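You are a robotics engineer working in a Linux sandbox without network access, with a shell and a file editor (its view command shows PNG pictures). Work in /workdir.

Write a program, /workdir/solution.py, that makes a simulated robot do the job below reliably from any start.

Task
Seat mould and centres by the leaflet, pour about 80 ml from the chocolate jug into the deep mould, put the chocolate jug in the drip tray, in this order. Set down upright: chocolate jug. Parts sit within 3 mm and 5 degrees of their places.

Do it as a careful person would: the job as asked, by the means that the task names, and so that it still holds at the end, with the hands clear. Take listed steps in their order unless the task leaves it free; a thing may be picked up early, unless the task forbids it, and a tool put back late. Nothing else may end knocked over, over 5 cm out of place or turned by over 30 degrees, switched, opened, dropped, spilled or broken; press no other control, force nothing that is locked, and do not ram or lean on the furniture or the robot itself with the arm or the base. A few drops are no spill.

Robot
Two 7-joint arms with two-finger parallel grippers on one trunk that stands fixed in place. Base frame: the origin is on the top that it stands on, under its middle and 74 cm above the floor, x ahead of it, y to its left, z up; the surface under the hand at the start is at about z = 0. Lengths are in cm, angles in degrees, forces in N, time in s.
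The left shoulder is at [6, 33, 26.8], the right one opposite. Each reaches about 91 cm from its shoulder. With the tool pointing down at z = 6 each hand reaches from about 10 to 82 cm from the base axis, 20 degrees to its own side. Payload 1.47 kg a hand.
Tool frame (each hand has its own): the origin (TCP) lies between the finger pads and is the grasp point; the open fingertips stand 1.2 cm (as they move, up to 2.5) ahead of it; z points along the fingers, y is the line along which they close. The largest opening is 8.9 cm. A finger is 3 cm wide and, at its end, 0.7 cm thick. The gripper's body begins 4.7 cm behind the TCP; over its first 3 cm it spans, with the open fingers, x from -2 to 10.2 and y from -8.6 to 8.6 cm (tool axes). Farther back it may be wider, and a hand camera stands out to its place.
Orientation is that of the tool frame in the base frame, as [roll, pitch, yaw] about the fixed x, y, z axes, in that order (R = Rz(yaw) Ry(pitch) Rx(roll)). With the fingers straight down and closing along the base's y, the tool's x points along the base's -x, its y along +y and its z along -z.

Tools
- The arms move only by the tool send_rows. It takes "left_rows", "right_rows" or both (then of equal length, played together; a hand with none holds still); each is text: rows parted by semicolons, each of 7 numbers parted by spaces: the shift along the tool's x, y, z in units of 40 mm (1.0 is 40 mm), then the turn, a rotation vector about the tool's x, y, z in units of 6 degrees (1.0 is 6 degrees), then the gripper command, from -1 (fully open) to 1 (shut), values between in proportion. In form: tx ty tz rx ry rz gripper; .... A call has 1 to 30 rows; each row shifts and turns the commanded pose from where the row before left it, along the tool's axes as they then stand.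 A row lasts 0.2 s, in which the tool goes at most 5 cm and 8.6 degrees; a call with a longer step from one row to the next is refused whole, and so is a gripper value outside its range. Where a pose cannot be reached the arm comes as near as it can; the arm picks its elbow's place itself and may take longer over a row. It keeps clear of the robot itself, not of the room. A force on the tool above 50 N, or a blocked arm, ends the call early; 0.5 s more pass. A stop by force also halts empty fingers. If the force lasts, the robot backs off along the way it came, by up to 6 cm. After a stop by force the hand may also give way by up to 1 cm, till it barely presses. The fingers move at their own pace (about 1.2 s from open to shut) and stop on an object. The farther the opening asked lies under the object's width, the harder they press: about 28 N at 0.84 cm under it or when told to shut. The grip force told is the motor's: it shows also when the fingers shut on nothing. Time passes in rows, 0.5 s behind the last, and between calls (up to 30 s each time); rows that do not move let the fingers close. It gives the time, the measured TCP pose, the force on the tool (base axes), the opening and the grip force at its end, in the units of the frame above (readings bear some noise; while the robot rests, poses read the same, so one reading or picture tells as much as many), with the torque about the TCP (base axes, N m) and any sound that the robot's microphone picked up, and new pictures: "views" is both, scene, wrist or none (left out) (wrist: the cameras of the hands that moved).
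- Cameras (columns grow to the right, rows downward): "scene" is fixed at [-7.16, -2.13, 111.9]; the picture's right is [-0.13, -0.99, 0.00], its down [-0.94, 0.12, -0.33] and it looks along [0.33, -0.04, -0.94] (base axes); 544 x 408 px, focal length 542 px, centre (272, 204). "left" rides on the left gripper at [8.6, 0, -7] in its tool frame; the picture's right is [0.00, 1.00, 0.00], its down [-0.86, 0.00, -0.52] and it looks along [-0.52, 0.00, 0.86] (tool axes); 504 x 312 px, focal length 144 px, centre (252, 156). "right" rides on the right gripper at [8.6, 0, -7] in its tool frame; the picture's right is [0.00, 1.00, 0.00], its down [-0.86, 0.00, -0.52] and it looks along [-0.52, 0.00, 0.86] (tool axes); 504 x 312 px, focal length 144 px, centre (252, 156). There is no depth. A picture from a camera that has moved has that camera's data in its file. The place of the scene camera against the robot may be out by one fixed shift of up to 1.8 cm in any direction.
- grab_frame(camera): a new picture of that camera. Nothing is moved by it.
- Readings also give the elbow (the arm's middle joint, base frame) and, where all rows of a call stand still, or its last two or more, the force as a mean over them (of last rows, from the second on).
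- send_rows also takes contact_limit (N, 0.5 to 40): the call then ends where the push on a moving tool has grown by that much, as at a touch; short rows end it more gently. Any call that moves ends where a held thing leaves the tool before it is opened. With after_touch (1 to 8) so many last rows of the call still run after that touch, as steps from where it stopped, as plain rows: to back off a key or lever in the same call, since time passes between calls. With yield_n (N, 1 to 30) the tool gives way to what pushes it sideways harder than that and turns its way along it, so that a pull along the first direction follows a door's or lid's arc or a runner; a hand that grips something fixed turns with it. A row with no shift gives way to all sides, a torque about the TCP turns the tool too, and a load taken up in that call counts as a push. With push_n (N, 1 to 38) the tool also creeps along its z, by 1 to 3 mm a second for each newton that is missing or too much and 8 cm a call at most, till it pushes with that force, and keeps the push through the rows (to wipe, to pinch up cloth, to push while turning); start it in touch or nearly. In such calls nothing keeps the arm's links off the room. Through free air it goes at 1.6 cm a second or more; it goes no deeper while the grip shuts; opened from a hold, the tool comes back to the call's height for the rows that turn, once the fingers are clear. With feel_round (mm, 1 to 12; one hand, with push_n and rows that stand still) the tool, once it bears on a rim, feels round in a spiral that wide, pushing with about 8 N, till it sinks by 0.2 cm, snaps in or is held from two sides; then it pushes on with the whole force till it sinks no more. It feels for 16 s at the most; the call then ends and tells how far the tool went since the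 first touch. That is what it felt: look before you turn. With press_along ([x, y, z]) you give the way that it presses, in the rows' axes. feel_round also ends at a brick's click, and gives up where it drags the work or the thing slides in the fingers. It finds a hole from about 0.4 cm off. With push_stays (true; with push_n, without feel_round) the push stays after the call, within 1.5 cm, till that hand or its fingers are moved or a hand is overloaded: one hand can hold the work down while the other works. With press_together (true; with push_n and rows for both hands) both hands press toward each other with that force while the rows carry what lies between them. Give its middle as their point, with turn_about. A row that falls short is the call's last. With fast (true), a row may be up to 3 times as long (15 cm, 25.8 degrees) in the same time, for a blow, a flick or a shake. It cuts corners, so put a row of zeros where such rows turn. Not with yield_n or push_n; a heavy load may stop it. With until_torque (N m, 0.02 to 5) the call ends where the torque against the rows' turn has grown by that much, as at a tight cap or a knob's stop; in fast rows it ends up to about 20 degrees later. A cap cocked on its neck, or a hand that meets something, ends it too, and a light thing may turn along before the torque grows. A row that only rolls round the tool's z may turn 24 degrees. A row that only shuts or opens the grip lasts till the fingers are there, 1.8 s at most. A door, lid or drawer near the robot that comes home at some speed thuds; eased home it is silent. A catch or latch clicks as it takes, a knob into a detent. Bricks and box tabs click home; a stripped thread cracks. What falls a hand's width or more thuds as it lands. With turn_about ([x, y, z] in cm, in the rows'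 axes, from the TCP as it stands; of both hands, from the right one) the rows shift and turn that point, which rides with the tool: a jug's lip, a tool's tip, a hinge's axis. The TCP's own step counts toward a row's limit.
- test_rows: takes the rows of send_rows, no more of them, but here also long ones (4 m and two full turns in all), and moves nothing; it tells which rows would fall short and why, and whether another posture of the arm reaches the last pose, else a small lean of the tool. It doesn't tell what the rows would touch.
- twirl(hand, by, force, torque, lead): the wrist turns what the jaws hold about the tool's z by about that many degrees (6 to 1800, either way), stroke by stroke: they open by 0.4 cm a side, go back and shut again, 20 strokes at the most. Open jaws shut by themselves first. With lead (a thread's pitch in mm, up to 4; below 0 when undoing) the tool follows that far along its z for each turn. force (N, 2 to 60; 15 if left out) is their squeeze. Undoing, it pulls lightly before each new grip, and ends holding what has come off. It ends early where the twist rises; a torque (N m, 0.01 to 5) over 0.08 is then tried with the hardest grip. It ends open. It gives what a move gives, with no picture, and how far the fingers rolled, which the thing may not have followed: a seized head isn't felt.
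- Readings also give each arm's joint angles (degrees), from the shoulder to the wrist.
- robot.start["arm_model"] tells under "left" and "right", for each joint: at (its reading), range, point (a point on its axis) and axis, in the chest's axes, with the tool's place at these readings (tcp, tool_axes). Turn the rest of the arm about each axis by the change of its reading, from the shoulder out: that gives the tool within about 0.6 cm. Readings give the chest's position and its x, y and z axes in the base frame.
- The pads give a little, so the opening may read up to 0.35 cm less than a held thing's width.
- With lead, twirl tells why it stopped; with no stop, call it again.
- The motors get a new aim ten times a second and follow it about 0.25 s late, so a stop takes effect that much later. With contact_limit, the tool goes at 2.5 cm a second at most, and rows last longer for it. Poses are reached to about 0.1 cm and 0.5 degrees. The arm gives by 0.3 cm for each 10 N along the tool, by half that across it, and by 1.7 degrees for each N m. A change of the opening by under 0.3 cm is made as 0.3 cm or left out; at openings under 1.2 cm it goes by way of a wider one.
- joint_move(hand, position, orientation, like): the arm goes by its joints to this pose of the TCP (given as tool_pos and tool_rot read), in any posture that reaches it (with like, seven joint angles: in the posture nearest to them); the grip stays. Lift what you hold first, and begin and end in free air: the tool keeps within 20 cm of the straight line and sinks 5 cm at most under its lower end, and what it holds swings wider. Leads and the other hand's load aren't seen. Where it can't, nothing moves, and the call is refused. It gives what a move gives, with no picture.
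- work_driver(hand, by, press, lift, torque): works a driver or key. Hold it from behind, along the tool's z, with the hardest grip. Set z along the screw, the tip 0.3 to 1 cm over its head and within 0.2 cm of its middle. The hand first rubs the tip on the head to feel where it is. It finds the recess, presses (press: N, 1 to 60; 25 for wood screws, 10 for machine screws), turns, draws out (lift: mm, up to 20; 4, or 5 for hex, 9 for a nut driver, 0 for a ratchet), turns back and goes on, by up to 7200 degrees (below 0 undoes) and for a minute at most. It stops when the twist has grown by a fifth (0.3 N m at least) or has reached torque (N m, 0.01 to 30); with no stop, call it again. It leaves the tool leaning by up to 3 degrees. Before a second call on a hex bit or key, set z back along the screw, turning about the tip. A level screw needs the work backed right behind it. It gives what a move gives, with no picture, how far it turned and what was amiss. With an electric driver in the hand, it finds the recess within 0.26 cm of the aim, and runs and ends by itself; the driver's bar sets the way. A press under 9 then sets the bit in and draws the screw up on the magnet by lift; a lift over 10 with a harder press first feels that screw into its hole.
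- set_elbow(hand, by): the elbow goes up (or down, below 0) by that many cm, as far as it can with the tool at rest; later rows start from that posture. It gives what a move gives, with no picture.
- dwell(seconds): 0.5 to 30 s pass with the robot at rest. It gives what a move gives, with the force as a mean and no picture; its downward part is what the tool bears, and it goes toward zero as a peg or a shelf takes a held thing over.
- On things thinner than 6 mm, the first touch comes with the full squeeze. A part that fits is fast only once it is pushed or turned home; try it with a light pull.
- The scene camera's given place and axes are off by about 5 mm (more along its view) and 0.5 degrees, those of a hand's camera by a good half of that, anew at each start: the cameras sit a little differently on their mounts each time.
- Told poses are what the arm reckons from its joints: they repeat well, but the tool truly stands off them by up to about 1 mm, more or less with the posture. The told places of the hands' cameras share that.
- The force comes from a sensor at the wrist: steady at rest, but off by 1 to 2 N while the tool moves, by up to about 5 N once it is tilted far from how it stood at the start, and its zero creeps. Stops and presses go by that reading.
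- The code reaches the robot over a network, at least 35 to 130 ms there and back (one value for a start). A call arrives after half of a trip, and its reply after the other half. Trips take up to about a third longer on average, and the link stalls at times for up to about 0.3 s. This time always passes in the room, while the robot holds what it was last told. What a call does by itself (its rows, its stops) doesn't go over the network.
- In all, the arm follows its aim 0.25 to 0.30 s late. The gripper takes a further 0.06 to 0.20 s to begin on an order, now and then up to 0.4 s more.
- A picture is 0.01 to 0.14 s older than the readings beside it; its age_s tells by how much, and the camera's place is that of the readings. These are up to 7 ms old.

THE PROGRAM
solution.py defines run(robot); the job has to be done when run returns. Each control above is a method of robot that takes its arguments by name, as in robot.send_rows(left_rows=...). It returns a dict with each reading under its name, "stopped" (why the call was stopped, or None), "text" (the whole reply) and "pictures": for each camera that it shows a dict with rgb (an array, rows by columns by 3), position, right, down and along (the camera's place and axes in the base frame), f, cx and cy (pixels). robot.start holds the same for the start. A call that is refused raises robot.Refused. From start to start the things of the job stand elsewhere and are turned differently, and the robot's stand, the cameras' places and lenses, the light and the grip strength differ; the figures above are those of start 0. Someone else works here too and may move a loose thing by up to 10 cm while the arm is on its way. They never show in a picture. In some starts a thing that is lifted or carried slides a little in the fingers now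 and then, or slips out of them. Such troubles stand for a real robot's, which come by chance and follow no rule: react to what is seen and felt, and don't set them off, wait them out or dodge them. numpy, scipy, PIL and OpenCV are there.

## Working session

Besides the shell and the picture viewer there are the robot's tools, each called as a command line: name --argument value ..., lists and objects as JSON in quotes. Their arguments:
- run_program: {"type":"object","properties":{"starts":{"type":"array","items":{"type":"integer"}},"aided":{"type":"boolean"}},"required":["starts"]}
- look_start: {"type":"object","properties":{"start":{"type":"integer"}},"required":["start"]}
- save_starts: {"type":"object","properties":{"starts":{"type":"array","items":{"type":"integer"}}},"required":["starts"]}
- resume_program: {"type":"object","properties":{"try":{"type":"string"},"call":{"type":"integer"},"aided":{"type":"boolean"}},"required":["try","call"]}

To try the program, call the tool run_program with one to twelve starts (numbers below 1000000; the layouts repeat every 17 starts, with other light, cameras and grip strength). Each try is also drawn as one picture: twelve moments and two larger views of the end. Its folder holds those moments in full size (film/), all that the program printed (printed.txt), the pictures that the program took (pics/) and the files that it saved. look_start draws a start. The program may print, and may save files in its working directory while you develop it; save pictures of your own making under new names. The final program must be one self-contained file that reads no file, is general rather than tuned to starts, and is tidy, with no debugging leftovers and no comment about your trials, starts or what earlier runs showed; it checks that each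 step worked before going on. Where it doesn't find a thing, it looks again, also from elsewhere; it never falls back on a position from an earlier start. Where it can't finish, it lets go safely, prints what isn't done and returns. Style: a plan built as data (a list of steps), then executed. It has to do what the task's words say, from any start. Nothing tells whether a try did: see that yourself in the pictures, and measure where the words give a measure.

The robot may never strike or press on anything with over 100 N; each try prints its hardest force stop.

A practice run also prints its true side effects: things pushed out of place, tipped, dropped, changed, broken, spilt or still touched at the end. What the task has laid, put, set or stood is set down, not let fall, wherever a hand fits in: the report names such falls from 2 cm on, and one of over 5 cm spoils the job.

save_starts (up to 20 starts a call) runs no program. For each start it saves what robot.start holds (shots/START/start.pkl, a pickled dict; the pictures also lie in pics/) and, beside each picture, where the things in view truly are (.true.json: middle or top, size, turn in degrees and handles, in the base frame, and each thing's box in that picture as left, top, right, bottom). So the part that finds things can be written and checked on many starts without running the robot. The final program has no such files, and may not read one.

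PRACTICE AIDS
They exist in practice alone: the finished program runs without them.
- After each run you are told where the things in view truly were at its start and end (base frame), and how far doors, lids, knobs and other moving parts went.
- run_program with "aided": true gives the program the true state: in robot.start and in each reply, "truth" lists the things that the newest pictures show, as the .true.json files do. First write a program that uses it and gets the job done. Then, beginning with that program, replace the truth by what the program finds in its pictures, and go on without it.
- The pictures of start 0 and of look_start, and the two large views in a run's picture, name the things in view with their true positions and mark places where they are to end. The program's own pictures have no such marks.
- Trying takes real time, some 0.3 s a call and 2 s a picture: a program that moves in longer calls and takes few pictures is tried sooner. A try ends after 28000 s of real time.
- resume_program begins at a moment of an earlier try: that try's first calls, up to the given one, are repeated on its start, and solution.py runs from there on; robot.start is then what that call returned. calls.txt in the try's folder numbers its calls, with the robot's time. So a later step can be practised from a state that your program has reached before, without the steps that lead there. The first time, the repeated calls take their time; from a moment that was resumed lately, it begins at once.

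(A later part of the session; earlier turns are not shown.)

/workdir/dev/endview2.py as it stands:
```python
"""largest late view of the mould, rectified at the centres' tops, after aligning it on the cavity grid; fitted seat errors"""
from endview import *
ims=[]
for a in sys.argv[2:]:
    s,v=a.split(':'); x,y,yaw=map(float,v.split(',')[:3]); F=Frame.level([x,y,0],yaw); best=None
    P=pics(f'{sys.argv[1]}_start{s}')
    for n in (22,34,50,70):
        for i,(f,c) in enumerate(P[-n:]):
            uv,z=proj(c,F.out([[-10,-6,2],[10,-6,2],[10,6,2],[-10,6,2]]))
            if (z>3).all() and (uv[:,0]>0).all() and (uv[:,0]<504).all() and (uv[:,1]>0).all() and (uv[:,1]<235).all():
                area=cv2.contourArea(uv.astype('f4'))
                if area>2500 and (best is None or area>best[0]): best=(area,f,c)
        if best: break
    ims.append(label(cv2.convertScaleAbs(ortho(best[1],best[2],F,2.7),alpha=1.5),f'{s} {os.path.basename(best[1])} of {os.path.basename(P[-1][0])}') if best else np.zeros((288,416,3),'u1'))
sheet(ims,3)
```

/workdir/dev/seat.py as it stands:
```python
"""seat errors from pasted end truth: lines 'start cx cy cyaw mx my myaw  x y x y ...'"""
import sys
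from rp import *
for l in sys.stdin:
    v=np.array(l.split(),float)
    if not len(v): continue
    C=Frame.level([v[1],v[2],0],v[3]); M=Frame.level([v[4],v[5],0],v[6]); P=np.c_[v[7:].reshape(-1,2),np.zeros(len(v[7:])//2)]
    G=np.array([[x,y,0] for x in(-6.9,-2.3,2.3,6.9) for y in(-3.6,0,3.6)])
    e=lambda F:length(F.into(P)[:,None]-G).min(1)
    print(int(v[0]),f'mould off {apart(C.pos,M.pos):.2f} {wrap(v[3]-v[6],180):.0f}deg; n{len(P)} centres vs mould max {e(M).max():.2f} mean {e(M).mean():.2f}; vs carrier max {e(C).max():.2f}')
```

run_program --starts '[5079,5080,5081,5082,5083,5084,5085,5086,5087,5088,5089,5090]'

```text
start 5079: the program ran to its end; ended at 753 s after 481 calls; force stops 0; side effects: none; picture: runs/069_start5079/film.png
truly, at the start (base frame, cm): steel carrier middle [41.1, 8.5, 0.7], turned -88.0 degrees; deep mould middle [49.2, -21.6, 3.0], turned -68.0 degrees; marshmallow centre middle [28.8, 45.9, 1.8], turned -111.0 degrees; biscuit centre middle [33.7, 44.0, 1.8], turned -111.0 degrees; marzipan centre middle [54.0, 43.9, 1.0], turned -159.0 degrees; biscuit centre middle [31.7, 39.2, 1.8], turned -111.0 degrees; marzipan centre middle [39.8, 37.0, 1.8], turned 86.0 degrees; marshmallow centre middle [26.9, 41.1, 1.8], turned -111.0 degrees; marshmallow centre middle [23.4, 35.4, 1.8], turned 117.0 degrees; marzipan centre middle [46.7, 32.5, 1.0], turned 76.0 degrees; biscuit centre middle [34.6, 35.9, 1.8], turned -74.0 degrees; marzipan centre middle [53.6, 13.4, 1.0], turned 24.0 degrees; biscuit centre middle [27.5, 30.4, 1.8], turned 109.0 degrees; marshmallow centre middle [23.1, 31.4, 1.8], turned -111.0 degrees; chocolate jug middle [17.3, -15.8, 4.3], turned -144.0 degrees; drip tray top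 [30.1, -36.5, 0.4], turned -79.0 degrees
truly, at the end (base frame, cm): steel carrier middle [41.1, 8.5, 0.7], turned -88.0 degrees; deep mould middle [41.1, 8.4, 1.5], turned -88.0 degrees; marshmallow centre middle [45.0, 1.6, 1.9], turned 174.0 degrees; biscuit centre middle [44.4, 15.4, 1.9], turned -156.0 degrees; marzipan centre middle [44.6, 10.9, 1.9], turned 156.0 degrees; biscuit centre middle [44.7, 6.3, 1.9], turned -155.0 degrees; marzipan centre middle [40.9, 15.3, 1.9], turned 55.0 degrees; marshmallow centre middle [41.0, 10.7, 1.9], turned -141.0 degrees; marshmallow centre middle [41.3, 6.1, 1.9], turned 86.0 degrees; marzipan centre middle [41.3, 1.6, 1.9], turned 31.0 degrees; biscuit centre middle [37.4, 10.6, 1.9], turned -103.0 degrees; marzipan centre middle [37.6, 6.0, 1.9], turned 9.0 degrees; biscuit centre middle [37.8, 1.4, 1.9], turned 79.0 degrees; marshmallow centre middle [37.3, 15.2, 1.9], turned -127.0 degrees; chocolate jug middle [29.6, -36.0, 4.7], turned 139.0 degrees; drip tray top [30.1, -36.5, 0.4], turned -79.0 degrees
seat a biscuit centre in row 1, place 3: the biscuit centre is not where it should be between the fingers
About 77 of 97 ml are poured.
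All done.

start 5080: the program ran to its end; ended at 1010 s after 616 calls; force stops 0; side effects: none; picture: runs/069_start5080/film.png
truly, at the start (base frame, cm): steel carrier middle [26.2, -2.3, 0.7], turned 7.0 degrees; deep mould middle [46.1, -28.0, 3.0], turned -99.0 degrees; marshmallow centre middle [38.5, 44.1, 1.0], turned 86.0 degrees; biscuit centre middle [32.2, 36.5, 1.8], turned 81.0 degrees; marzipan centre middle [52.0, 34.1, 1.0], turned 97.0 degrees; biscuit centre middle [33.9, 31.6, 1.8], turned -22.0 degrees; marzipan centre middle [37.2, 29.3, 1.8], turned -89.0 degrees; marshmallow centre middle [23.4, 37.5, 1.0], turned -116.0 degrees; marshmallow centre middle [22.5, 29.2, 1.8], turned 39.0 degrees; marzipan centre middle [47.8, 29.5, 1.0], turned -137.0 degrees; biscuit centre middle [30.7, 23.6, 1.8], turned 42.0 degrees; marzipan centre middle [30.1, 14.8, 1.8], turned 81.0 degrees; biscuit centre middle [23.6, 20.3, 1.8], turned -95.0 degrees; marshmallow centre middle [15.5, 22.9, 1.0], turned 59.0 degrees; chocolate jug middle [24.9, -23.4, 4.3], turned 47.0 degrees; drip tray top [21.5, -42.2, 0.4], turned -62.0 degrees
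truly, at the end (base frame, cm): steel carrier middle [26.2, -2.3, 0.7], turned 7.0 degrees; deep mould middle [26.1, -2.3, 1.5], turned 7.0 degrees; marshmallow centre middle [32.5, 2.1, 1.9], turned 11.0 degrees; biscuit centre middle [19.0, 0.5, 1.9], turned 6.0 degrees; marzipan centre middle [23.5, 1.0, 1.9], turned 38.0 degrees; biscuit centre middle [28.0, 1.5, 1.9], turned -52.0 degrees; marzipan centre middle [33.0, -1.4, 1.9], turned -105.0 degrees; marshmallow centre middle [23.9, -2.6, 1.9], turned 147.0 degrees; marzipan centre middle [19.4, -3.2, 1.9], turned 164.0 degrees; biscuit centre middle [24.4, -6.2, 1.9], turned 27.0 degrees; marzipan centre middle [28.9, -5.6, 1.9], turned 66.0 degrees; biscuit centre middle [33.4, -5.1, 1.9], turned -125.0 degrees; marshmallow centre middle [19.8, -6.7, 1.9], turned -160.0 degrees; chocolate jug middle [22.1, -41.7, 4.7], turned 41.0 degrees; drip tray top [21.5, -42.2, 0.4], turned -62.0 degrees; mould rest middle [46.1, -28.0, 1.0], turned -99.0 degrees
seat a marshmallow centre in row 1, place 4: the marshmallow is not in the left hand
About 77 of 96 ml are poured.
All done.

start 5081: the program ran to its end; ended at 813 s after 498 calls; force stops 0; side effects: none; picture: runs/069_start5081/film.png
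truly, at the start (base frame, cm): steel carrier middle [21.8, -6.8, 0.7], turned -161.0 degrees; deep mould middle [45.1, -33.0, 3.0], turned -90.0 degrees; marshmallow centre middle [45.2, 36.2, 1.0], turned -173.0 degrees; biscuit centre middle [34.8, 43.1, 1.0], turned -174.0 degrees; marzipan centre middle [54.2, 30.4, 1.8], turned 8.0 degrees; biscuit centre middle [48.2, 24.4, 1.8], turned 103.0 degrees; marzipan centre middle [55.3, 22.5, 1.8], turned 150.0 degrees; marshmallow centre middle [16.5, 30.2, 1.0], turned 26.0 degrees; marshmallow centre middle [25.2, 12.4, 1.0], turned -15.0 degrees; marzipan centre middle [54.5, 18.4, 1.8], turned 108.0 degrees; biscuit centre middle [49.5, 20.2, 1.8], turned -147.0 degrees; marzipan centre middle [53.6, 11.2, 1.8], turned 58.0 degrees; biscuit centre middle [33.7, 11.2, 1.0], turned -146.0 degrees; marshmallow centre middle [23.7, 19.1, 1.0], turned -70.0 degrees; chocolate jug middle [31.3, -25.5, 4.3], turned 106.0 degrees; drip tray top [23.3, -42.2, 0.4], turned -103.0 degrees
truly, at the end (base frame, cm): steel carrier middle [21.8, -6.8, 0.7], turned -161.0 degrees; deep mould middle [21.9, -6.7, 1.5], turned 18.0 degrees; marshmallow centre middle [27.2, -1.2, 1.9], turned 127.0 degrees; biscuit centre middle [14.3, -5.6, 1.9], turned 82.0 degrees; marzipan centre middle [18.6, -4.1, 1.9], turned -68.0 degrees; biscuit centre middle [22.9, -2.7, 1.9], turned 43.0 degrees; marzipan centre middle [15.3, -9.0, 1.9], turned 90.0 degrees; marshmallow centre middle [19.6, -7.4, 1.9], turned 76.0 degrees; marshmallow centre middle [16.5, -12.3, 1.9], turned -46.0 degrees; marzipan centre middle [28.3, -4.6, 1.9], turned 63.0 degrees; biscuit centre middle [20.8, -10.9, 1.9], turned 154.0 degrees; marzipan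 centre middle [25.0, -9.4, 1.9], turned -1.0 degrees; biscuit centre middle [29.4, -8.1, 1.9], turned -160.0 degrees; marshmallow centre middle [24.0, -6.0, 1.9], turned -85.0 degrees; chocolate jug middle [23.1, -41.4, 4.7], turned 102.0 degrees; drip tray top [23.3, -42.2, 0.4], turned -103.0 degrees
seat a marzipan centre in row 1, place 2: the marzipan centre is no longer where it was
seat a marzipan centre in row 1, place 2: the marzipan centre is not to be seen where it was
About 82 of 96 ml are poured.
All done.

start 5082: the program ran to its end; ended at 809 s after 505 calls; force stops 0; side effects: none; picture: runs/069_start5082/film.png
truly, at the start (base frame, cm): steel carrier middle [28.1, -4.0, 0.7], turned 4.0 degrees; deep mould middle [41.4, -31.9, 3.0], turned -86.0 degrees; marshmallow centre middle [26.3, 43.4, 1.0], turned -171.0 degrees; biscuit centre middle [30.5, 38.3, 1.8], turned -83.0 degrees; marzipan centre middle [36.8, 44.7, 1.0], turned -168.0 degrees; biscuit centre middle [31.1, 33.1, 1.8], turned -83.0 degrees; marzipan centre middle [44.7, 25.9, 1.0], turned 6.0 degrees; marshmallow centre middle [23.1, 29.4, 1.8], turned -100.0 degrees; marshmallow centre middle [28.5, 24.8, 1.8], turned 109.0 degrees; marzipan centre middle [49.5, 24.8, 1.0], turned -153.0 degrees; biscuit centre middle [31.7, 27.9, 1.8], turned -83.0 degrees; marzipan centre middle [40.5, 8.8, 1.0], turned 99.0 degrees; biscuit centre middle [44.4, 3.1, 1.0], turned -147.0 degrees; marshmallow centre middle [33.4, 10.0, 1.0], turned -96.0 degrees; chocolate jug middle [21.5, -23.4, 4.3], turned 59.0 degrees; drip tray top [23.5, -38.7, 0.4], turned -61.0 degrees
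truly, at the end (base frame, cm): steel carrier middle [28.1, -4.0, 0.7], turned 4.0 degrees; deep mould middle [28.1, -3.9, 1.5], turned 4.0 degrees; marshmallow centre middle [34.6, 0.2, 1.9], turned 18.0 degrees; biscuit centre middle [30.1, -0.2, 1.9], turned -98.0 degrees; marzipan centre middle [34.9, -3.6, 1.9], turned -38.0 degrees; marshmallow centre middle [25.9, -4.2, 1.9], turned -113.0 degrees; marzipan centre middle [21.2, -4.6, 1.9], turned 147.0 degrees; biscuit centre middle [26.1, -7.7, 1.9], turned -98.0 degrees; marzipan centre middle [30.6, -7.5, 1.9], turned 68.0 degrees; biscuit centre middle [35.1, -7.2, 1.9], turned -163.0 degrees; marshmallow centre middle [21.4, -8.1, 1.9], turned -125.0 degrees; chocolate jug middle [23.7, -38.1, 4.7], turned 73.0 degrees; drip tray top [23.5, -38.7, 0.4], turned -61.0 degrees; mould rest middle [41.5, -31.9, 1.0], turned -86.0 degrees; white board middle [31.4, 30.5, 0.4], turned -83.0 degrees; leaflet middle [65.7, -4.7, 13.3], turned -85.0 degrees
About 78 of 96 ml are poured.
All done.

start 5083: the program ran to its end; ended at 915 s after 578 calls; force stops 0; side effects: none; picture: runs/069_start5083/film.png
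truly, at the start (base frame, cm): steel carrier middle [20.7, -8.2, 0.7], turned 9.0 degrees; deep mould middle [46.6, -37.2, 3.0], turned -82.0 degrees; marshmallow centre middle [24.6, 34.8, 1.0], turned -32.0 degrees; biscuit centre middle [42.3, 38.3, 1.3], turned -122.0 degrees; marzipan centre middle [49.6, 38.5, 1.0], turned 179.0 degrees; biscuit centre middle [43.8, 28.7, 1.8], turned 21.0 degrees; marzipan centre middle [52.6, 26.8, 1.8], turned 75.0 degrees; marshmallow centre middle [35.1, 28.6, 1.0], turned -89.0 degrees; marshmallow centre middle [23.2, 10.4, 1.0], turned -125.0 degrees; marzipan centre middle [49.8, 22.5, 1.8], turned 76.0 degrees; biscuit centre middle [42.9, 23.7, 1.8], turned 46.0 degrees; marzipan centre middle [40.9, 2.8, 1.0], turned 42.0 degrees; biscuit centre middle [50.2, 9.4, 1.0], turned 78.0 degrees; marshmallow centre middle [18.5, 11.2, 1.0], turned -159.0 degrees; chocolate jug middle [26.2, -27.4, 4.3], turned -128.0 degrees; drip tray top [26.7, -43.1, 0.4], turned -73.0 degrees
truly, at the end (base frame, cm): steel carrier middle [20.7, -8.2, 0.7], turned 9.0 degrees; deep mould middle [20.6, -8.2, 1.5], turned 9.0 degrees; marshmallow centre middle [26.9, -3.6, 1.9], turned -47.0 degrees; biscuit centre middle [13.3, -5.8, 1.9], turned 93.0 degrees; marzipan centre middle [17.9, -5.1, 1.9], turned -8.0 degrees; biscuit centre middle [22.3, -4.2, 1.9], turned -39.0 degrees; marzipan centre middle [13.9, -9.4, 1.9], turned -1.0 degrees; marshmallow centre middle [18.4, -8.5, 1.9], turned 160.0 degrees; marshmallow centre middle [14.4, -12.8, 1.9], turned -156.0 degrees; marzipan centre middle [27.4, -7.2, 1.9], turned 31.0 degrees; biscuit centre middle [19.0, -12.1, 1.9], turned -13.0 degrees; marzipan centre middle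 [23.5, -11.5, 1.9], turned 12.0 degrees; biscuit centre middle [28.0, -10.7, 1.9], turned 33.0 degrees; marshmallow centre middle [23.0, -7.8, 1.9], turned -174.0 degrees; chocolate jug middle [26.9, -42.4, 4.7], turned 75.0 degrees; drip tray top [26.7, -43.1, 0.4], turned -73.0 degrees
About 80 of 101 ml are poured.
All done.

start 5084: the program ran to its end; ended at 856 s after 506 calls; force stops 0; side effects: none; picture: runs/069_start5084/film.png
truly, at the start (base frame, cm): steel carrier middle [27.8, -8.6, 0.7], turned 170.0 degrees; deep mould middle [48.8, -34.1, 3.0], turned -89.0 degrees; marshmallow centre middle [22.7, 33.8, 1.8], turned -74.0 degrees; biscuit centre middle [27.7, 35.3, 1.8], turned -74.0 degrees; marzipan centre middle [34.6, 43.0, 1.0], turned 10.0 degrees; biscuit centre middle [32.7, 31.0, 1.8], turned -95.0 degrees; marzipan centre middle [60.2, 20.1, 1.0], turned 32.0 degrees; marshmallow centre middle [24.1, 28.8, 1.8], turned -74.0 degrees; marshmallow centre middle [25.5, 23.8, 1.8], turned -74.0 degrees; marzipan centre middle [36.7, 27.7, 1.8], turned 47.0 degrees; biscuit centre middle [31.2, 21.6, 1.8], turned 42.0 degrees; marzipan centre middle [46.3, -1.0, 1.0], turned -177.0 degrees; biscuit centre middle [42.7, 10.5, 1.0], turned 117.0 degrees; marshmallow centre middle [26.2, 16.0, 1.8], turned 142.0 degrees; chocolate jug middle [35.2, -27.1, 4.3], turned -128.0 degrees; drip tray top [27.4, -47.9, 0.4], turned -114.0 degrees
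truly, at the end (base frame, cm): steel carrier middle [27.8, -8.6, 0.7], turned 170.0 degrees; deep mould middle [27.8, -8.6, 1.5], turned -10.0 degrees; marshmallow centre middle [35.2, -6.2, 1.9], turned -119.0 degrees; biscuit centre middle [21.8, -3.9, 1.9], turned -89.0 degrees; marzipan centre middle [26.2, -4.7, 1.9], turned -48.0 degrees; biscuit centre middle [30.7, -5.5, 1.9], turned -110.0 degrees; marzipan centre middle [21.1, -7.5, 1.9], turned -150.0 degrees; marshmallow centre middle [25.6, -8.2, 1.9], turned -89.0 degrees; marshmallow centre middle [30.2, -9.0, 1.9], turned -103.0 degrees; marzipan centre middle [34.6, -9.7, 1.9], turned 17.0 degrees; biscuit centre middle [25.0, -11.7, 1.9], turned 29.0 degrees; marzipan centre middle [29.5, -12.6, 1.9], turned -176.0 degrees; biscuit centre middle [34.0, -13.3, 1.9], turned 81.0 degrees; marshmallow centre middle [20.5, -10.9, 1.9], turned 128.0 degrees; chocolate jug middle [27.9, -49.0, 4.7], turned -84.0 degrees; drip tray top [27.5, -47.9, 0.4], turned -114.0 degrees
seat the mould on the carrier: the mould does not sit squarely on the carrier
seat a biscuit centre in row 1, place 1: the biscuit centre is no longer where it was
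seat a biscuit centre in row 1, place 1: the biscuit centre is not to be seen where it was
pour 80 ml into the mould: the jug has slid in the hand
About 75 of 97 ml are poured.
About 79 of 97 ml are poured.
All done.

start 5085: the program ran to its end; ended at 1089 s after 658 calls; force stops 0; side effects: none; picture: runs/069_start5085/film.png
truly, at the start (base frame, cm): steel carrier middle [27.9, 4.9, 0.7], turned 144.0 degrees; deep mould middle [50.8, -27.2, 3.0], turned -107.0 degrees; marshmallow centre middle [29.2, 44.5, 1.0], turned 80.0 degrees; biscuit centre middle [40.4, 42.3, 1.8], turned -88.0 degrees; marzipan centre middle [48.3, 45.6, 1.8], turned 91.0 degrees; biscuit centre middle [40.5, 37.1, 1.8], turned -88.0 degrees; marzipan centre middle [54.4, 42.8, 1.0], turned 17.0 degrees; marshmallow centre middle [29.6, 35.8, 1.0], turned 91.0 degrees; marshmallow centre middle [34.6, 30.2, 1.8], turned 37.0 degrees; marzipan centre middle [51.7, 30.6, 1.0], turned -95.0 degrees; biscuit centre middle [40.7, 31.9, 1.8], turned -88.0 degrees; marzipan centre middle [50.8, 9.7, 1.0], turned -22.0 degrees; biscuit centre middle [43.1, 24.6, 1.8], turned 169.0 degrees; marshmallow centre middle [35.2, 24.2, 1.8], turned -171.0 degrees; chocolate jug middle [21.4, -17.0, 4.3], turned 179.0 degrees; drip tray top [29.9, -35.8, 0.4], turned -54.0 degrees
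truly, at the end (base frame, cm): steel carrier middle [27.9, 4.9, 0.7], turned 144.0 degrees; deep mould middle [27.9, 4.8, 1.5], turned -35.0 degrees; marshmallow centre middle [35.6, 3.8, 1.9], turned -42.0 degrees; biscuit centre middle [24.4, 11.8, 1.9], turned -149.0 degrees; marzipan centre middle [22.4, 8.8, 1.9], turned 16.0 degrees; biscuit centre middle [31.9, 6.4, 1.9], turned -148.0 degrees; marzipan centre middle [28.0, 9.0, 1.9], turned -43.0 degrees; marshmallow centre middle [25.9, 6.2, 1.9], turned 107.0 degrees; marshmallow centre middle [29.9, 3.5, 1.9], turned 23.0 degrees; marzipan centre middle [33.5, 0.8, 1.9], turned -171.0 degrees; biscuit centre middle [23.8, 3.3, 1.9], turned -149.0 degrees; marzipan centre middle [27.6, 0.6, 1.9], turned -51.0 degrees; biscuit centre middle [31.3, -2.1, 1.9], turned 129.0 degrees; marshmallow centre middle [20.3, 5.9, 1.9], turned -172.0 degrees; chocolate jug middle [30.5, -35.2, 4.7], turned 50.0 degrees; drip tray top [29.9, -35.8, 0.4], turned -54.0 degrees
seat a marshmallow centre in row 2, place 3: the marshmallow centre is no longer where it was
seat a marshmallow centre in row 2, place 3: the marshmallow centre is not to be seen where it was
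pour 80 ml into the mould: the jug has slid in the hand
About 79 of 97 ml are poured.
All done.

start 5086: the program ran to its end; ended at 1108 s after 672 calls; force stops 0; side effects: none; picture: runs/069_start5086/film.png
truly, at the start (base frame, cm): steel carrier middle [29.5, -1.2, 0.7], turned 95.0 degrees; deep mould middle [42.9, -31.8, 3.0], turned -84.0 degrees; marshmallow centre middle [22.4, 43.6, 1.0], turned -81.0 degrees; biscuit centre middle [29.3, 48.5, 1.0], turned -31.0 degrees; marzipan centre middle [58.1, 39.6, 1.0], turned 114.0 degrees; biscuit centre middle [26.7, 33.9, 1.8], turned 52.0 degrees; marzipan centre middle [36.0, 27.3, 1.8], turned -127.0 degrees; marshmallow centre middle [19.2, 30.2, 1.0], turned 86.0 degrees; marshmallow centre middle [18.2, 24.3, 1.0], turned 85.0 degrees; marzipan centre middle [36.3, 23.2, 1.8], turned -49.0 degrees; biscuit centre middle [31.1, 22.9, 1.8], turned 176.0 degrees; marzipan centre middle [42.3, 23.9, 1.0], turned -27.0 degrees; biscuit centre middle [28.0, 16.4, 1.8], turned 167.0 degrees; marshmallow centre middle [18.5, 19.2, 1.0], turned 85.0 degrees; chocolate jug middle [22.5, -25.3, 4.3], turned 140.0 degrees; drip tray top [28.4, -43.7, 0.4], turned -91.0 degrees
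truly, at the end (base frame, cm): steel carrier middle [29.5, -1.2, 0.7], turned 95.0 degrees; deep mould middle [29.6, -1.2, 1.5], turned -85.0 degrees; marshmallow centre middle [33.6, -7.7, 1.9], turned -160.0 degrees; biscuit centre middle [32.6, 6.0, 1.9], turned -105.0 degrees; marzipan centre middle [33.0, 1.3, 1.9], turned 55.0 degrees; biscuit centre middle [33.3, -3.1, 1.9], turned 22.0 degrees; marzipan centre middle [29.0, 5.6, 1.9], turned -127.0 degrees; marshmallow centre middle [29.4, 1.1, 1.9], turned 104.0 degrees; marshmallow centre middle [29.7, -3.5, 1.9], turned -140.0 degrees; marzipan centre middle [26.1, -3.7, 1.9], turned -109.0 degrees; biscuit centre middle [25.7, 0.7, 1.9], turned 160.0 degrees; marzipan centre middle [30.2, -7.9, 1.9], turned -72.0 degrees; biscuit centre middle [26.6, -8.3, 1.9], turned 153.0 degrees; marshmallow centre middle [25.4, 5.4, 1.9], turned 24.0 degrees; chocolate jug middle [28.2, -43.1, 4.7], turned 106.0 degrees; drip tray top [28.4, -43.8, 0.4], turned -91.0 degrees
About 82 of 96 ml are poured.
All done.

start 5087: the program ran to its end; ended at 775 s after 485 calls; force stops 0; side effects: none; picture: runs/069_start5087/film.png
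truly, at the start (base frame, cm): steel carrier middle [41.8, 2.7, 0.7], turned -107.0 degrees; deep mould middle [45.9, -30.5, 3.0], turned -94.0 degrees; marshmallow centre middle [28.8, 44.8, 1.0], turned 87.0 degrees; biscuit centre middle [44.5, 46.0, 1.8], turned -103.0 degrees; marzipan centre middle [52.4, 43.8, 1.8], turned -108.0 degrees; biscuit centre middle [43.7, 39.4, 1.8], turned -38.0 degrees; marzipan centre middle [48.4, 39.8, 1.8], turned -103.0 degrees; marshmallow centre middle [21.4, 30.6, 1.0], turned 128.0 degrees; marshmallow centre middle [31.2, 37.4, 1.0], turned -96.0 degrees; marzipan centre middle [45.7, 34.0, 1.8], turned -31.0 degrees; biscuit centre middle [42.2, 35.9, 1.8], turned -103.0 degrees; marzipan centre middle [46.0, 29.6, 1.8], turned -103.0 degrees; biscuit centre middle [41.0, 30.8, 1.8], turned -103.0 degrees; marshmallow centre middle [25.5, 7.8, 1.0], turned -126.0 degrees; chocolate jug middle [22.1, -20.4, 4.3], turned 140.0 degrees; drip tray top [28.5, -36.9, 0.4], turned -82.0 degrees
truly, at the end (base frame, cm): steel carrier middle [41.8, 2.7, 0.7], turned -107.0 degrees; deep mould middle [41.8, 2.7, 1.5], turned -107.0 degrees; marshmallow centre middle [43.2, -4.8, 1.9], turned 12.0 degrees; biscuit centre middle [47.2, 8.3, 1.9], turned -118.0 degrees; marzipan centre middle [45.9, 3.8, 1.9], turned -152.0 degrees; biscuit centre middle [44.6, -0.5, 1.9], turned -83.0 degrees; marzipan centre middle [43.9, 9.3, 1.9], turned -148.0 degrees; marshmallow centre middle [41.1, 0.6, 1.9], turned 98.0 degrees; marshmallow centre middle [42.5, 5.0, 1.9], turned 134.0 degrees; marzipan centre middle [39.9, -3.8, 1.9], turned -75.0 degrees; biscuit centre middle [39.1, 5.9, 1.9], turned -103.0 degrees; marzipan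 centre middle [37.7, 1.6, 1.9], turned -147.0 degrees; biscuit centre middle [36.4, -2.8, 1.9], turned -148.0 degrees; marshmallow centre middle [40.5, 10.3, 1.9], turned -141.0 degrees; chocolate jug middle [28.0, -36.5, 4.7], turned 138.0 degrees; drip tray top [28.5, -36.9, 0.4], turned -82.0 degrees
seat a biscuit centre in row 3, place 4: the biscuit centre is not where it should be between the fingers
seat a biscuit centre in row 3, place 4: the biscuit centre is not to be seen where it was
pour 80 ml into the mould: the jug has slid in the hand
About 84 of 95 ml are poured.
All done.

start 5088: the program ran to its end; ended at 777 s after 495 calls; force stops 0; side effects: none; picture: runs/069_start5088/film.png
truly, at the start (base frame, cm): steel carrier middle [48.0, -14.9, 0.7], turned -15.0 degrees; deep mould middle [71.7, 12.5, 3.0], turned -1.0 degrees; marshmallow centre middle [11.2, 12.2, 1.0], turned -32.0 degrees; biscuit centre middle [19.0, 12.5, 1.0], turned -99.0 degrees; marzipan centre middle [1.0, 9.1, 1.0], turned 63.0 degrees; biscuit centre middle [16.9, -2.0, 1.8], turned -2.0 degrees; marzipan centre middle [19.6, 3.6, 1.8], turned 24.0 degrees; marshmallow centre middle [16.7, -7.2, 1.8], turned -2.0 degrees; marshmallow centre middle [23.3, -9.6, 1.8], turned -55.0 degrees; marzipan centre middle [31.8, 9.6, 1.0], turned -4.0 degrees; biscuit centre middle [22.1, -2.1, 1.8], turned -2.0 degrees; marzipan centre middle [26.1, 4.6, 1.8], turned 164.0 degrees; biscuit centre middle [26.6, -4.6, 1.8], turned -106.0 degrees; marshmallow centre middle [28.1, -10.7, 1.8], turned 136.0 degrees; chocolate jug middle [67.4, -2.4, 4.3], turned -94.0 degrees; drip tray top [87.8, -7.9, 0.4], turned 17.0 degrees
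truly, at the end (base frame, cm): steel carrier middle [48.0, -14.9, 0.7], turned -15.0 degrees; deep mould middle [48.1, -14.8, 1.5], turned -15.0 degrees; marshmallow centre middle [40.5, -16.5, 1.9], turned -93.0 degrees; biscuit centre middle [53.9, -20.0, 1.9], turned -158.0 degrees; marzipan centre middle [49.3, -18.8, 1.9], turned 33.0 degrees; biscuit centre middle [45.0, -17.7, 1.9], turned 13.0 degrees; marzipan centre middle [54.7, -16.5, 1.9], turned -22.0 degrees; marshmallow centre middle [50.1, -15.5, 1.9], turned 28.0 degrees; marshmallow centre middle [45.8, -14.3, 1.9], turned -40.0 degrees; marzipan centre middle [46.8, -10.8, 1.9], turned -33.0 degrees; biscuit centre middle [51.1, -11.9, 1.9], turned 13.0 degrees; marzipan centre middle [41.4, -13.1, 1.9], turned 164.0 degrees; biscuit centre middle [42.3, -9.6, 1.9], turned -90.0 degrees; marshmallow centre middle [55.6, -13.2, 1.9], turned 152.0 degrees; chocolate jug middle [86.9, -8.0, 4.7], turned -163.0 degrees; drip tray top [87.8, -7.9, 0.4], turned 17.0 degrees
seat a marzipan centre in row 3, place 3: the marzipan centre is not to be seen where it was
check that all centres are seated: some centres had to be seated again
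About 83 of 97 ml are poured.
All done.

start 5089: the program ran to its end; ended at 919 s after 572 calls; force stops 0; side effects: none; picture: runs/069_start5089/film.png
truly, at the start (base frame, cm): steel carrier middle [25.6, -9.4, 0.7], turned 163.0 degrees; deep mould middle [36.3, -44.3, 3.0], turned -88.0 degrees; marshmallow centre middle [26.8, 25.8, 1.8], turned -58.0 degrees; biscuit centre middle [32.1, 34.5, 1.0], turned 60.0 degrees; marzipan centre middle [25.7, 39.5, 1.0], turned 83.0 degrees; biscuit centre middle [28.6, 21.2, 1.8], turned -89.0 degrees; marzipan centre middle [47.8, 24.0, 1.0], turned 90.0 degrees; marshmallow centre middle [9.3, 10.9, 1.0], turned -101.0 degrees; marshmallow centre middle [23.5, 15.9, 1.8], turned -89.0 degrees; marzipan centre middle [49.1, 18.1, 1.0], turned 99.0 degrees; biscuit centre middle [31.7, 16.1, 1.8], turned 133.0 degrees; marzipan centre middle [37.1, 5.3, 1.0], turned 8.0 degrees; biscuit centre middle [31.6, 8.6, 1.8], turned 119.0 degrees; marshmallow centre middle [18.3, 8.7, 1.0], turned 94.0 degrees; chocolate jug middle [22.0, -28.6, 4.3], turned 154.0 degrees; drip tray top [15.8, -50.5, 0.4], turned -63.0 degrees
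truly, at the end (base frame, cm): steel carrier middle [25.6, -9.4, 0.7], turned 163.0 degrees; deep mould middle [25.7, -9.4, 1.5], turned -17.0 degrees; marshmallow centre middle [33.2, -7.9, 1.9], turned -88.0 degrees; biscuit centre middle [20.1, -4.1, 1.9], turned -15.0 degrees; marzipan centre middle [24.5, -5.3, 1.9], turned 17.0 degrees; biscuit centre middle [28.9, -6.7, 1.9], turned -103.0 degrees; marzipan centre middle [19.1, -7.4, 1.9], turned 30.0 degrees; marshmallow centre middle [23.4, -8.7, 1.9], turned -131.0 degrees; marshmallow centre middle [27.8, -10.1, 1.9], turned -118.0 degrees; marzipan centre middle [32.2, -11.3, 1.9], turned 98.0 degrees; biscuit centre middle [22.4, -12.1, 1.9], turned 96.0 degrees; marzipan centre middle [26.8, -13.5, 1.9], turned -88.0 degrees; biscuit centre middle [31.2, -14.7, 1.9], turned 104.0 degrees; marshmallow centre middle [18.1, -10.8, 1.9], turned 37.0 degrees; chocolate jug middle [15.9, -51.3, 4.7], turned -90.0 degrees; drip tray top [15.8, -50.5, 0.4], turned -63.0 degrees
seat a biscuit centre in row 1, place 3: the biscuit centre is no longer where it was
seat a biscuit centre in row 1, place 3: the biscuit centre is not to be seen where it was
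About 86 of 98 ml are poured.
All done.

start 5090: the program ran to its end; ended at 812 s after 504 calls; force stops 0; side effects: none; picture: runs/069_start5090/film.png
truly, at the start (base frame, cm): steel carrier middle [32.6, -0.7, 0.7], turned -75.0 degrees; deep mould middle [45.8, -30.9, 3.0], turned -86.0 degrees; marshmallow centre middle [25.7, 35.3, 1.8], turned 129.0 degrees; biscuit centre middle [33.7, 40.7, 1.8], turned -173.0 degrees; marzipan centre middle [55.1, 39.0, 1.0], turned 115.0 degrees; biscuit centre middle [36.6, 31.2, 1.8], turned 86.0 degrees; marzipan centre middle [41.0, 34.2, 1.8], turned 9.0 degrees; marshmallow centre middle [27.4, 29.5, 1.8], turned 47.0 degrees; marshmallow centre middle [30.3, 24.9, 1.8], turned -164.0 degrees; marzipan centre middle [53.8, 27.1, 1.0], turned -1.0 degrees; biscuit centre middle [42.5, 27.0, 1.8], turned 105.0 degrees; marzipan centre middle [51.8, 11.8, 1.0], turned -87.0 degrees; biscuit centre middle [38.9, 22.9, 1.8], turned -60.0 degrees; marshmallow centre middle [30.7, 15.8, 1.0], turned -55.0 degrees; chocolate jug middle [31.2, -23.3, 4.3], turned 82.0 degrees; drip tray top [22.4, -39.6, 0.4], turned -56.0 degrees
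truly, at the end (base frame, cm): steel carrier middle [32.6, -0.7, 0.7], turned -75.0 degrees; deep mould middle [32.7, -0.7, 1.5], turned -75.0 degrees; marshmallow centre middle [38.0, -6.4, 1.9], turned 155.0 degrees; biscuit centre middle [34.3, 6.8, 1.9], turned 127.0 degrees; biscuit centre middle [36.7, -1.9, 1.9], turned 41.0 degrees; marzipan centre middle [30.8, 6.0, 1.9], turned -36.0 degrees; marzipan centre middle [34.5, -7.3, 1.9], turned -45.0 degrees; biscuit centre middle [28.5, 0.6, 1.9], turned 61.0 degrees; biscuit centre middle [31.0, -8.2, 1.9], turned -74.0 degrees; marshmallow centre middle [27.2, 5.1, 1.9], turned -32.0 degrees; chocolate jug middle [22.8, -39.1, 4.7], turned 43.0 degrees; drip tray top [22.4, -39.6, 0.4], turned -56.0 degrees; mould rest middle [45.8, -30.9, 1.0], turned -86.0 degrees; white board middle [35.0, 29.6, 0.4], turned -60.0 degrees
seat a marshmallow centre in row 3, place 1: the marshmallow centre is not to be seen where it was
About 78 of 93 ml are poured.
All done.
```

```bash
cd /workdir; ./py dev/seat.py <<'EOF'
5079 41.1 8.5 -88 41.1 8.4 -88 45.0 1.6 44.4 15.4 44.6 10.9 44.7 6.3 40.9 15.3 41.0 10.7 41.3 6.1 41.3 1.6 37.4 10.6 37.6 6.0 37.8 1.4 37.3 15.2
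5080 26.2 -2.3 7 26.1 -2.3 7 32.5 2.1 19.0 0.5 23.5 1.0 28.0 1.5 33.0 -1.4 23.9 -2.6 19.4 -3.2 24.4 -6.2 28.9 -5.6 33.4 -5.1 19.8 -6.7
5081 21.8 -6.8 -161 21.9 -6.7 18 27.2 -1.2 14.3 -5.6 18.6 -4.1 22.9 -2.7 15.3 -9.0 19.6 -7.4 16.5 -12.3 28.3 -4.6 20.8 -10.9 25.0 -9.4 29.4 -8.1 24.0 -6.0
5082 28.1 -4.0 4 28.1 -3.9 4 34.6 0.2 30.1 -0.2 34.9 -3.6 25.9 -4.2 21.2 -4.6 26.1 -7.7 30.6 -7.5 35.1 -7.2 21.4 -8.1
5083 20.7 -8.2 9 20.6 -8.2 9 26.9 -3.6 13.3 -5.8 17.9 -5.1 22.3 -4.2 13.9 -9.4 18.4 -8.5 14.4 -12.8 27.4 -7.2 19.0 -12.1 23.5 -11.5 28.0 -10.7 23.0 -7.8
5084 27.8 -8.6 170 27.8 -8.6 -10 35.2 -6.2 21.8 -3.9 26.2 -4.7 30.7 -5.5 21.1 -7.5 25.6 -8.2 30.2 -9.0 34.6 -9.7 25.0 -11.7 29.5 -12.6 34.0 -13.3 20.5 -10.9
5085 27.9 4.9 144 27.9 4.8 -35 35.6 3.8 24.4 11.8 22.4 8.8 31.9 6.4 28.0 9.0 25.9 6.2 29.9 3.5 33.5 0.8 23.8 3.3 27.6 0.6 31.3 -2.1 20.3 5.9
5086 29.5 -1.2 95 29.6 -1.2 -85 33.6 -7.7 32.6 6.0 33.0 1.3 33.3 -3.1 29.0 5.6 29.4 1.1 29.7 -3.5 26.1 -3.7 25.7 0.7 30.2 -7.9 26.6 -8.3 25.4 5.4
5087 41.8 2.7 -107 41.8 2.7 -107 43.2 -4.8 47.2 8.3 45.9 3.8 44.6 -0.5 43.9 9.3 41.1 0.6 42.5 5.0 39.9 -3.8 39.1 5.9 37.7 1.6 36.4 -2.8 40.5 10.3
5088 48.0 -14.9 -15 48.1 -14.8 -15 40.5 -16.5 53.9 -20.0 49.3 -18.8 45.0 -17.7 54.7 -16.5 50.1 -15.5 45.8 -14.3 46.8 -10.8 51.1 -11.9 41.4 -13.1 42.3 -9.6 55.6 -13.2
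5089 25.6 -9.4 163 25.7 -9.4 -17 33.2 -7.9 20.1 -4.1 24.5 -5.3 28.9 -6.7 19.1 -7.4 23.4 -8.7 27.8 -10.1 32.2 -11.3 22.4 -12.1 26.8 -13.5 31.2 -14.7 18.1 -10.8
5090 32.6 -0.7 -75 32.7 -0.7 -75 38.0 -6.4 34.3 6.8 36.7 -1.9 30.8 6.0 34.5 -7.3 28.5 0.6 31.0 -8.2 27.2 5.1
EOF
./py dev/own4.py $(cd runs; ls -d 069_start*); cp /tmp/m.png /tmp/seats.png
./py dev/endview2.py 069 5079:41.1,8.4,-88 5080:26.1,-2.3,7 5081:21.9,-6.7,18 5082:28.1,-3.9,4 5083:20.6,-8.2,9 5084:27.8,-8.6,-10 5085:27.9,4.8,-35 5086:29.6,-1.2,-85 5087:41.8,2.7,-107 5088:48.1,-14.8,-15 5089:25.7,-9.4,-17 5090:32.7,-0.7,-75
```

```text
5079 mould off 0.10 0deg; n12 centres vs mould max 0.12 mean 0.06; vs carrier max 0.16
5080 mould off 0.10 0deg; n11 centres vs mould max 0.20 mean 0.10; vs carrier max 0.11
5081 mould off 0.14 1deg; n12 centres vs mould max 0.21 mean 0.14; vs carrier max 0.20
5082 mould off 0.10 0deg; n9 centres vs mould max 0.23 mean 0.16; vs carrier max 0.18
5083 mould off 0.10 0deg; n12 centres vs mould max 0.17 mean 0.10; vs carrier max 0.14
5084 mould off 0.00 0deg; n12 centres vs mould max 0.18 mean 0.09; vs carrier max 0.18
5085 mould off 0.10 -1deg; n12 centres vs mould max 0.20 mean 0.12; vs carrier max 0.23
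5086 mould off 0.10 0deg; n12 centres vs mould max 0.20 mean 0.10; vs carrier max 0.20
5087 mould off 0.00 0deg; n12 centres vs mould max 0.15 mean 0.09; vs carrier max 0.15
5088 mould off 0.14 0deg; n12 centres vs mould max 0.25 mean 0.11; vs carrier max 0.23
5089 mould off 0.10 0deg; n12 centres vs mould max 0.17 mean 0.10; vs carrier max 0.17
5090 mould off 0.10 0deg; n8 centres vs mould max 0.25 mean 0.12; vs carrier max 0.15
069_start5079 ['393_left', '403_left'] mould max 0.11 carrier max 0.11 differ 0.08
069_start5080 ['537_left', '546_left'] mould max 0.16 carrier max 0.16 differ 0.04
069_start5081 ['427_left', '442_left'] mould max 0.19 carrier max 0.20 differ 0.03
069_start5082 ['439_left', '447_left'] mould max 0.22 carrier max 0.14 differ 0.06
069_start5083 ['481_left', '492_left'] mould max 0.15 carrier max 0.22 differ 0.10
069_start5084 ['423_left', '435_left'] mould max 0.18 carrier max 0.15 differ 0.05
069_start5085 ['531_left', '619_right'] mould max 0.19 carrier max 0.17 differ 0.06
069_start5086 ['575_left', '583_left'] mould max 0.24 carrier max 0.27 differ 0.05
069_start5087 ['401_left', '446_left'] mould max 0.18 carrier max 0.12 differ 0.02
069_start5088 ['430_right', '440_right'] mould max 0.20 carrier max 0.14 differ 0.09
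069_start5089 ['445_left', '454_left'] mould max 0.16 carrier max 0.17 differ 0.05
069_start5090 ['426_left', '434_left'] mould max 0.13 carrier max 0.15 differ 0.05
```

View /tmp/m.png

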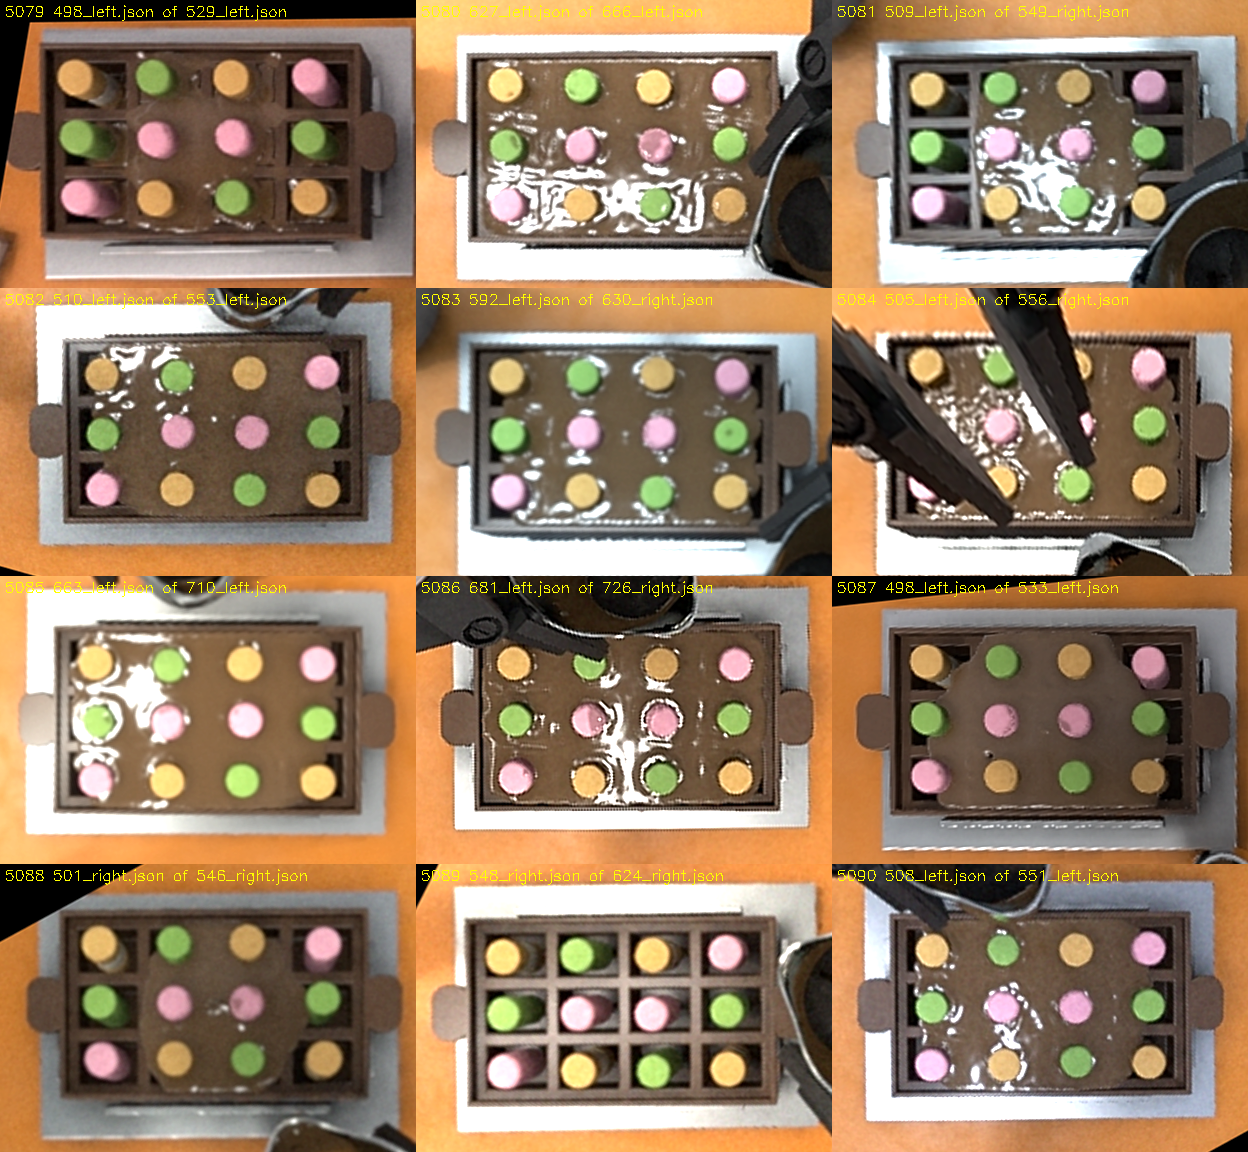

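```bash
cd /workdir && md5sum solution.py final_069.py && ls runs/069_start5089/ runs/069_start5089/film && tail -25 runs/069_start5089/printed.txt
```

```text
958d3144d5108558578db3dae1180fd7  solution.py
958d3144d5108558578db3dae1180fd7  final_069.py
runs/069_start5089/:
calls.txt
film
film.png
pics
printed.txt
solution.py

runs/069_start5089/film:
00_0s.png
01_37s.png
02_62s.png
03_107s.png
04_162s.png
05_233s.png
06_290s.png
07_402s.png
08_556s.png
09_731s.png
10_810s.png
11_919s.png
seat a biscuit centre in row 1, place 3: the biscuit centre is no longer where it was
seat a biscuit centre in row 1, place 3: the biscuit centre is not to be seen where it was
About 86 of 98 ml are poured.
All done.
```

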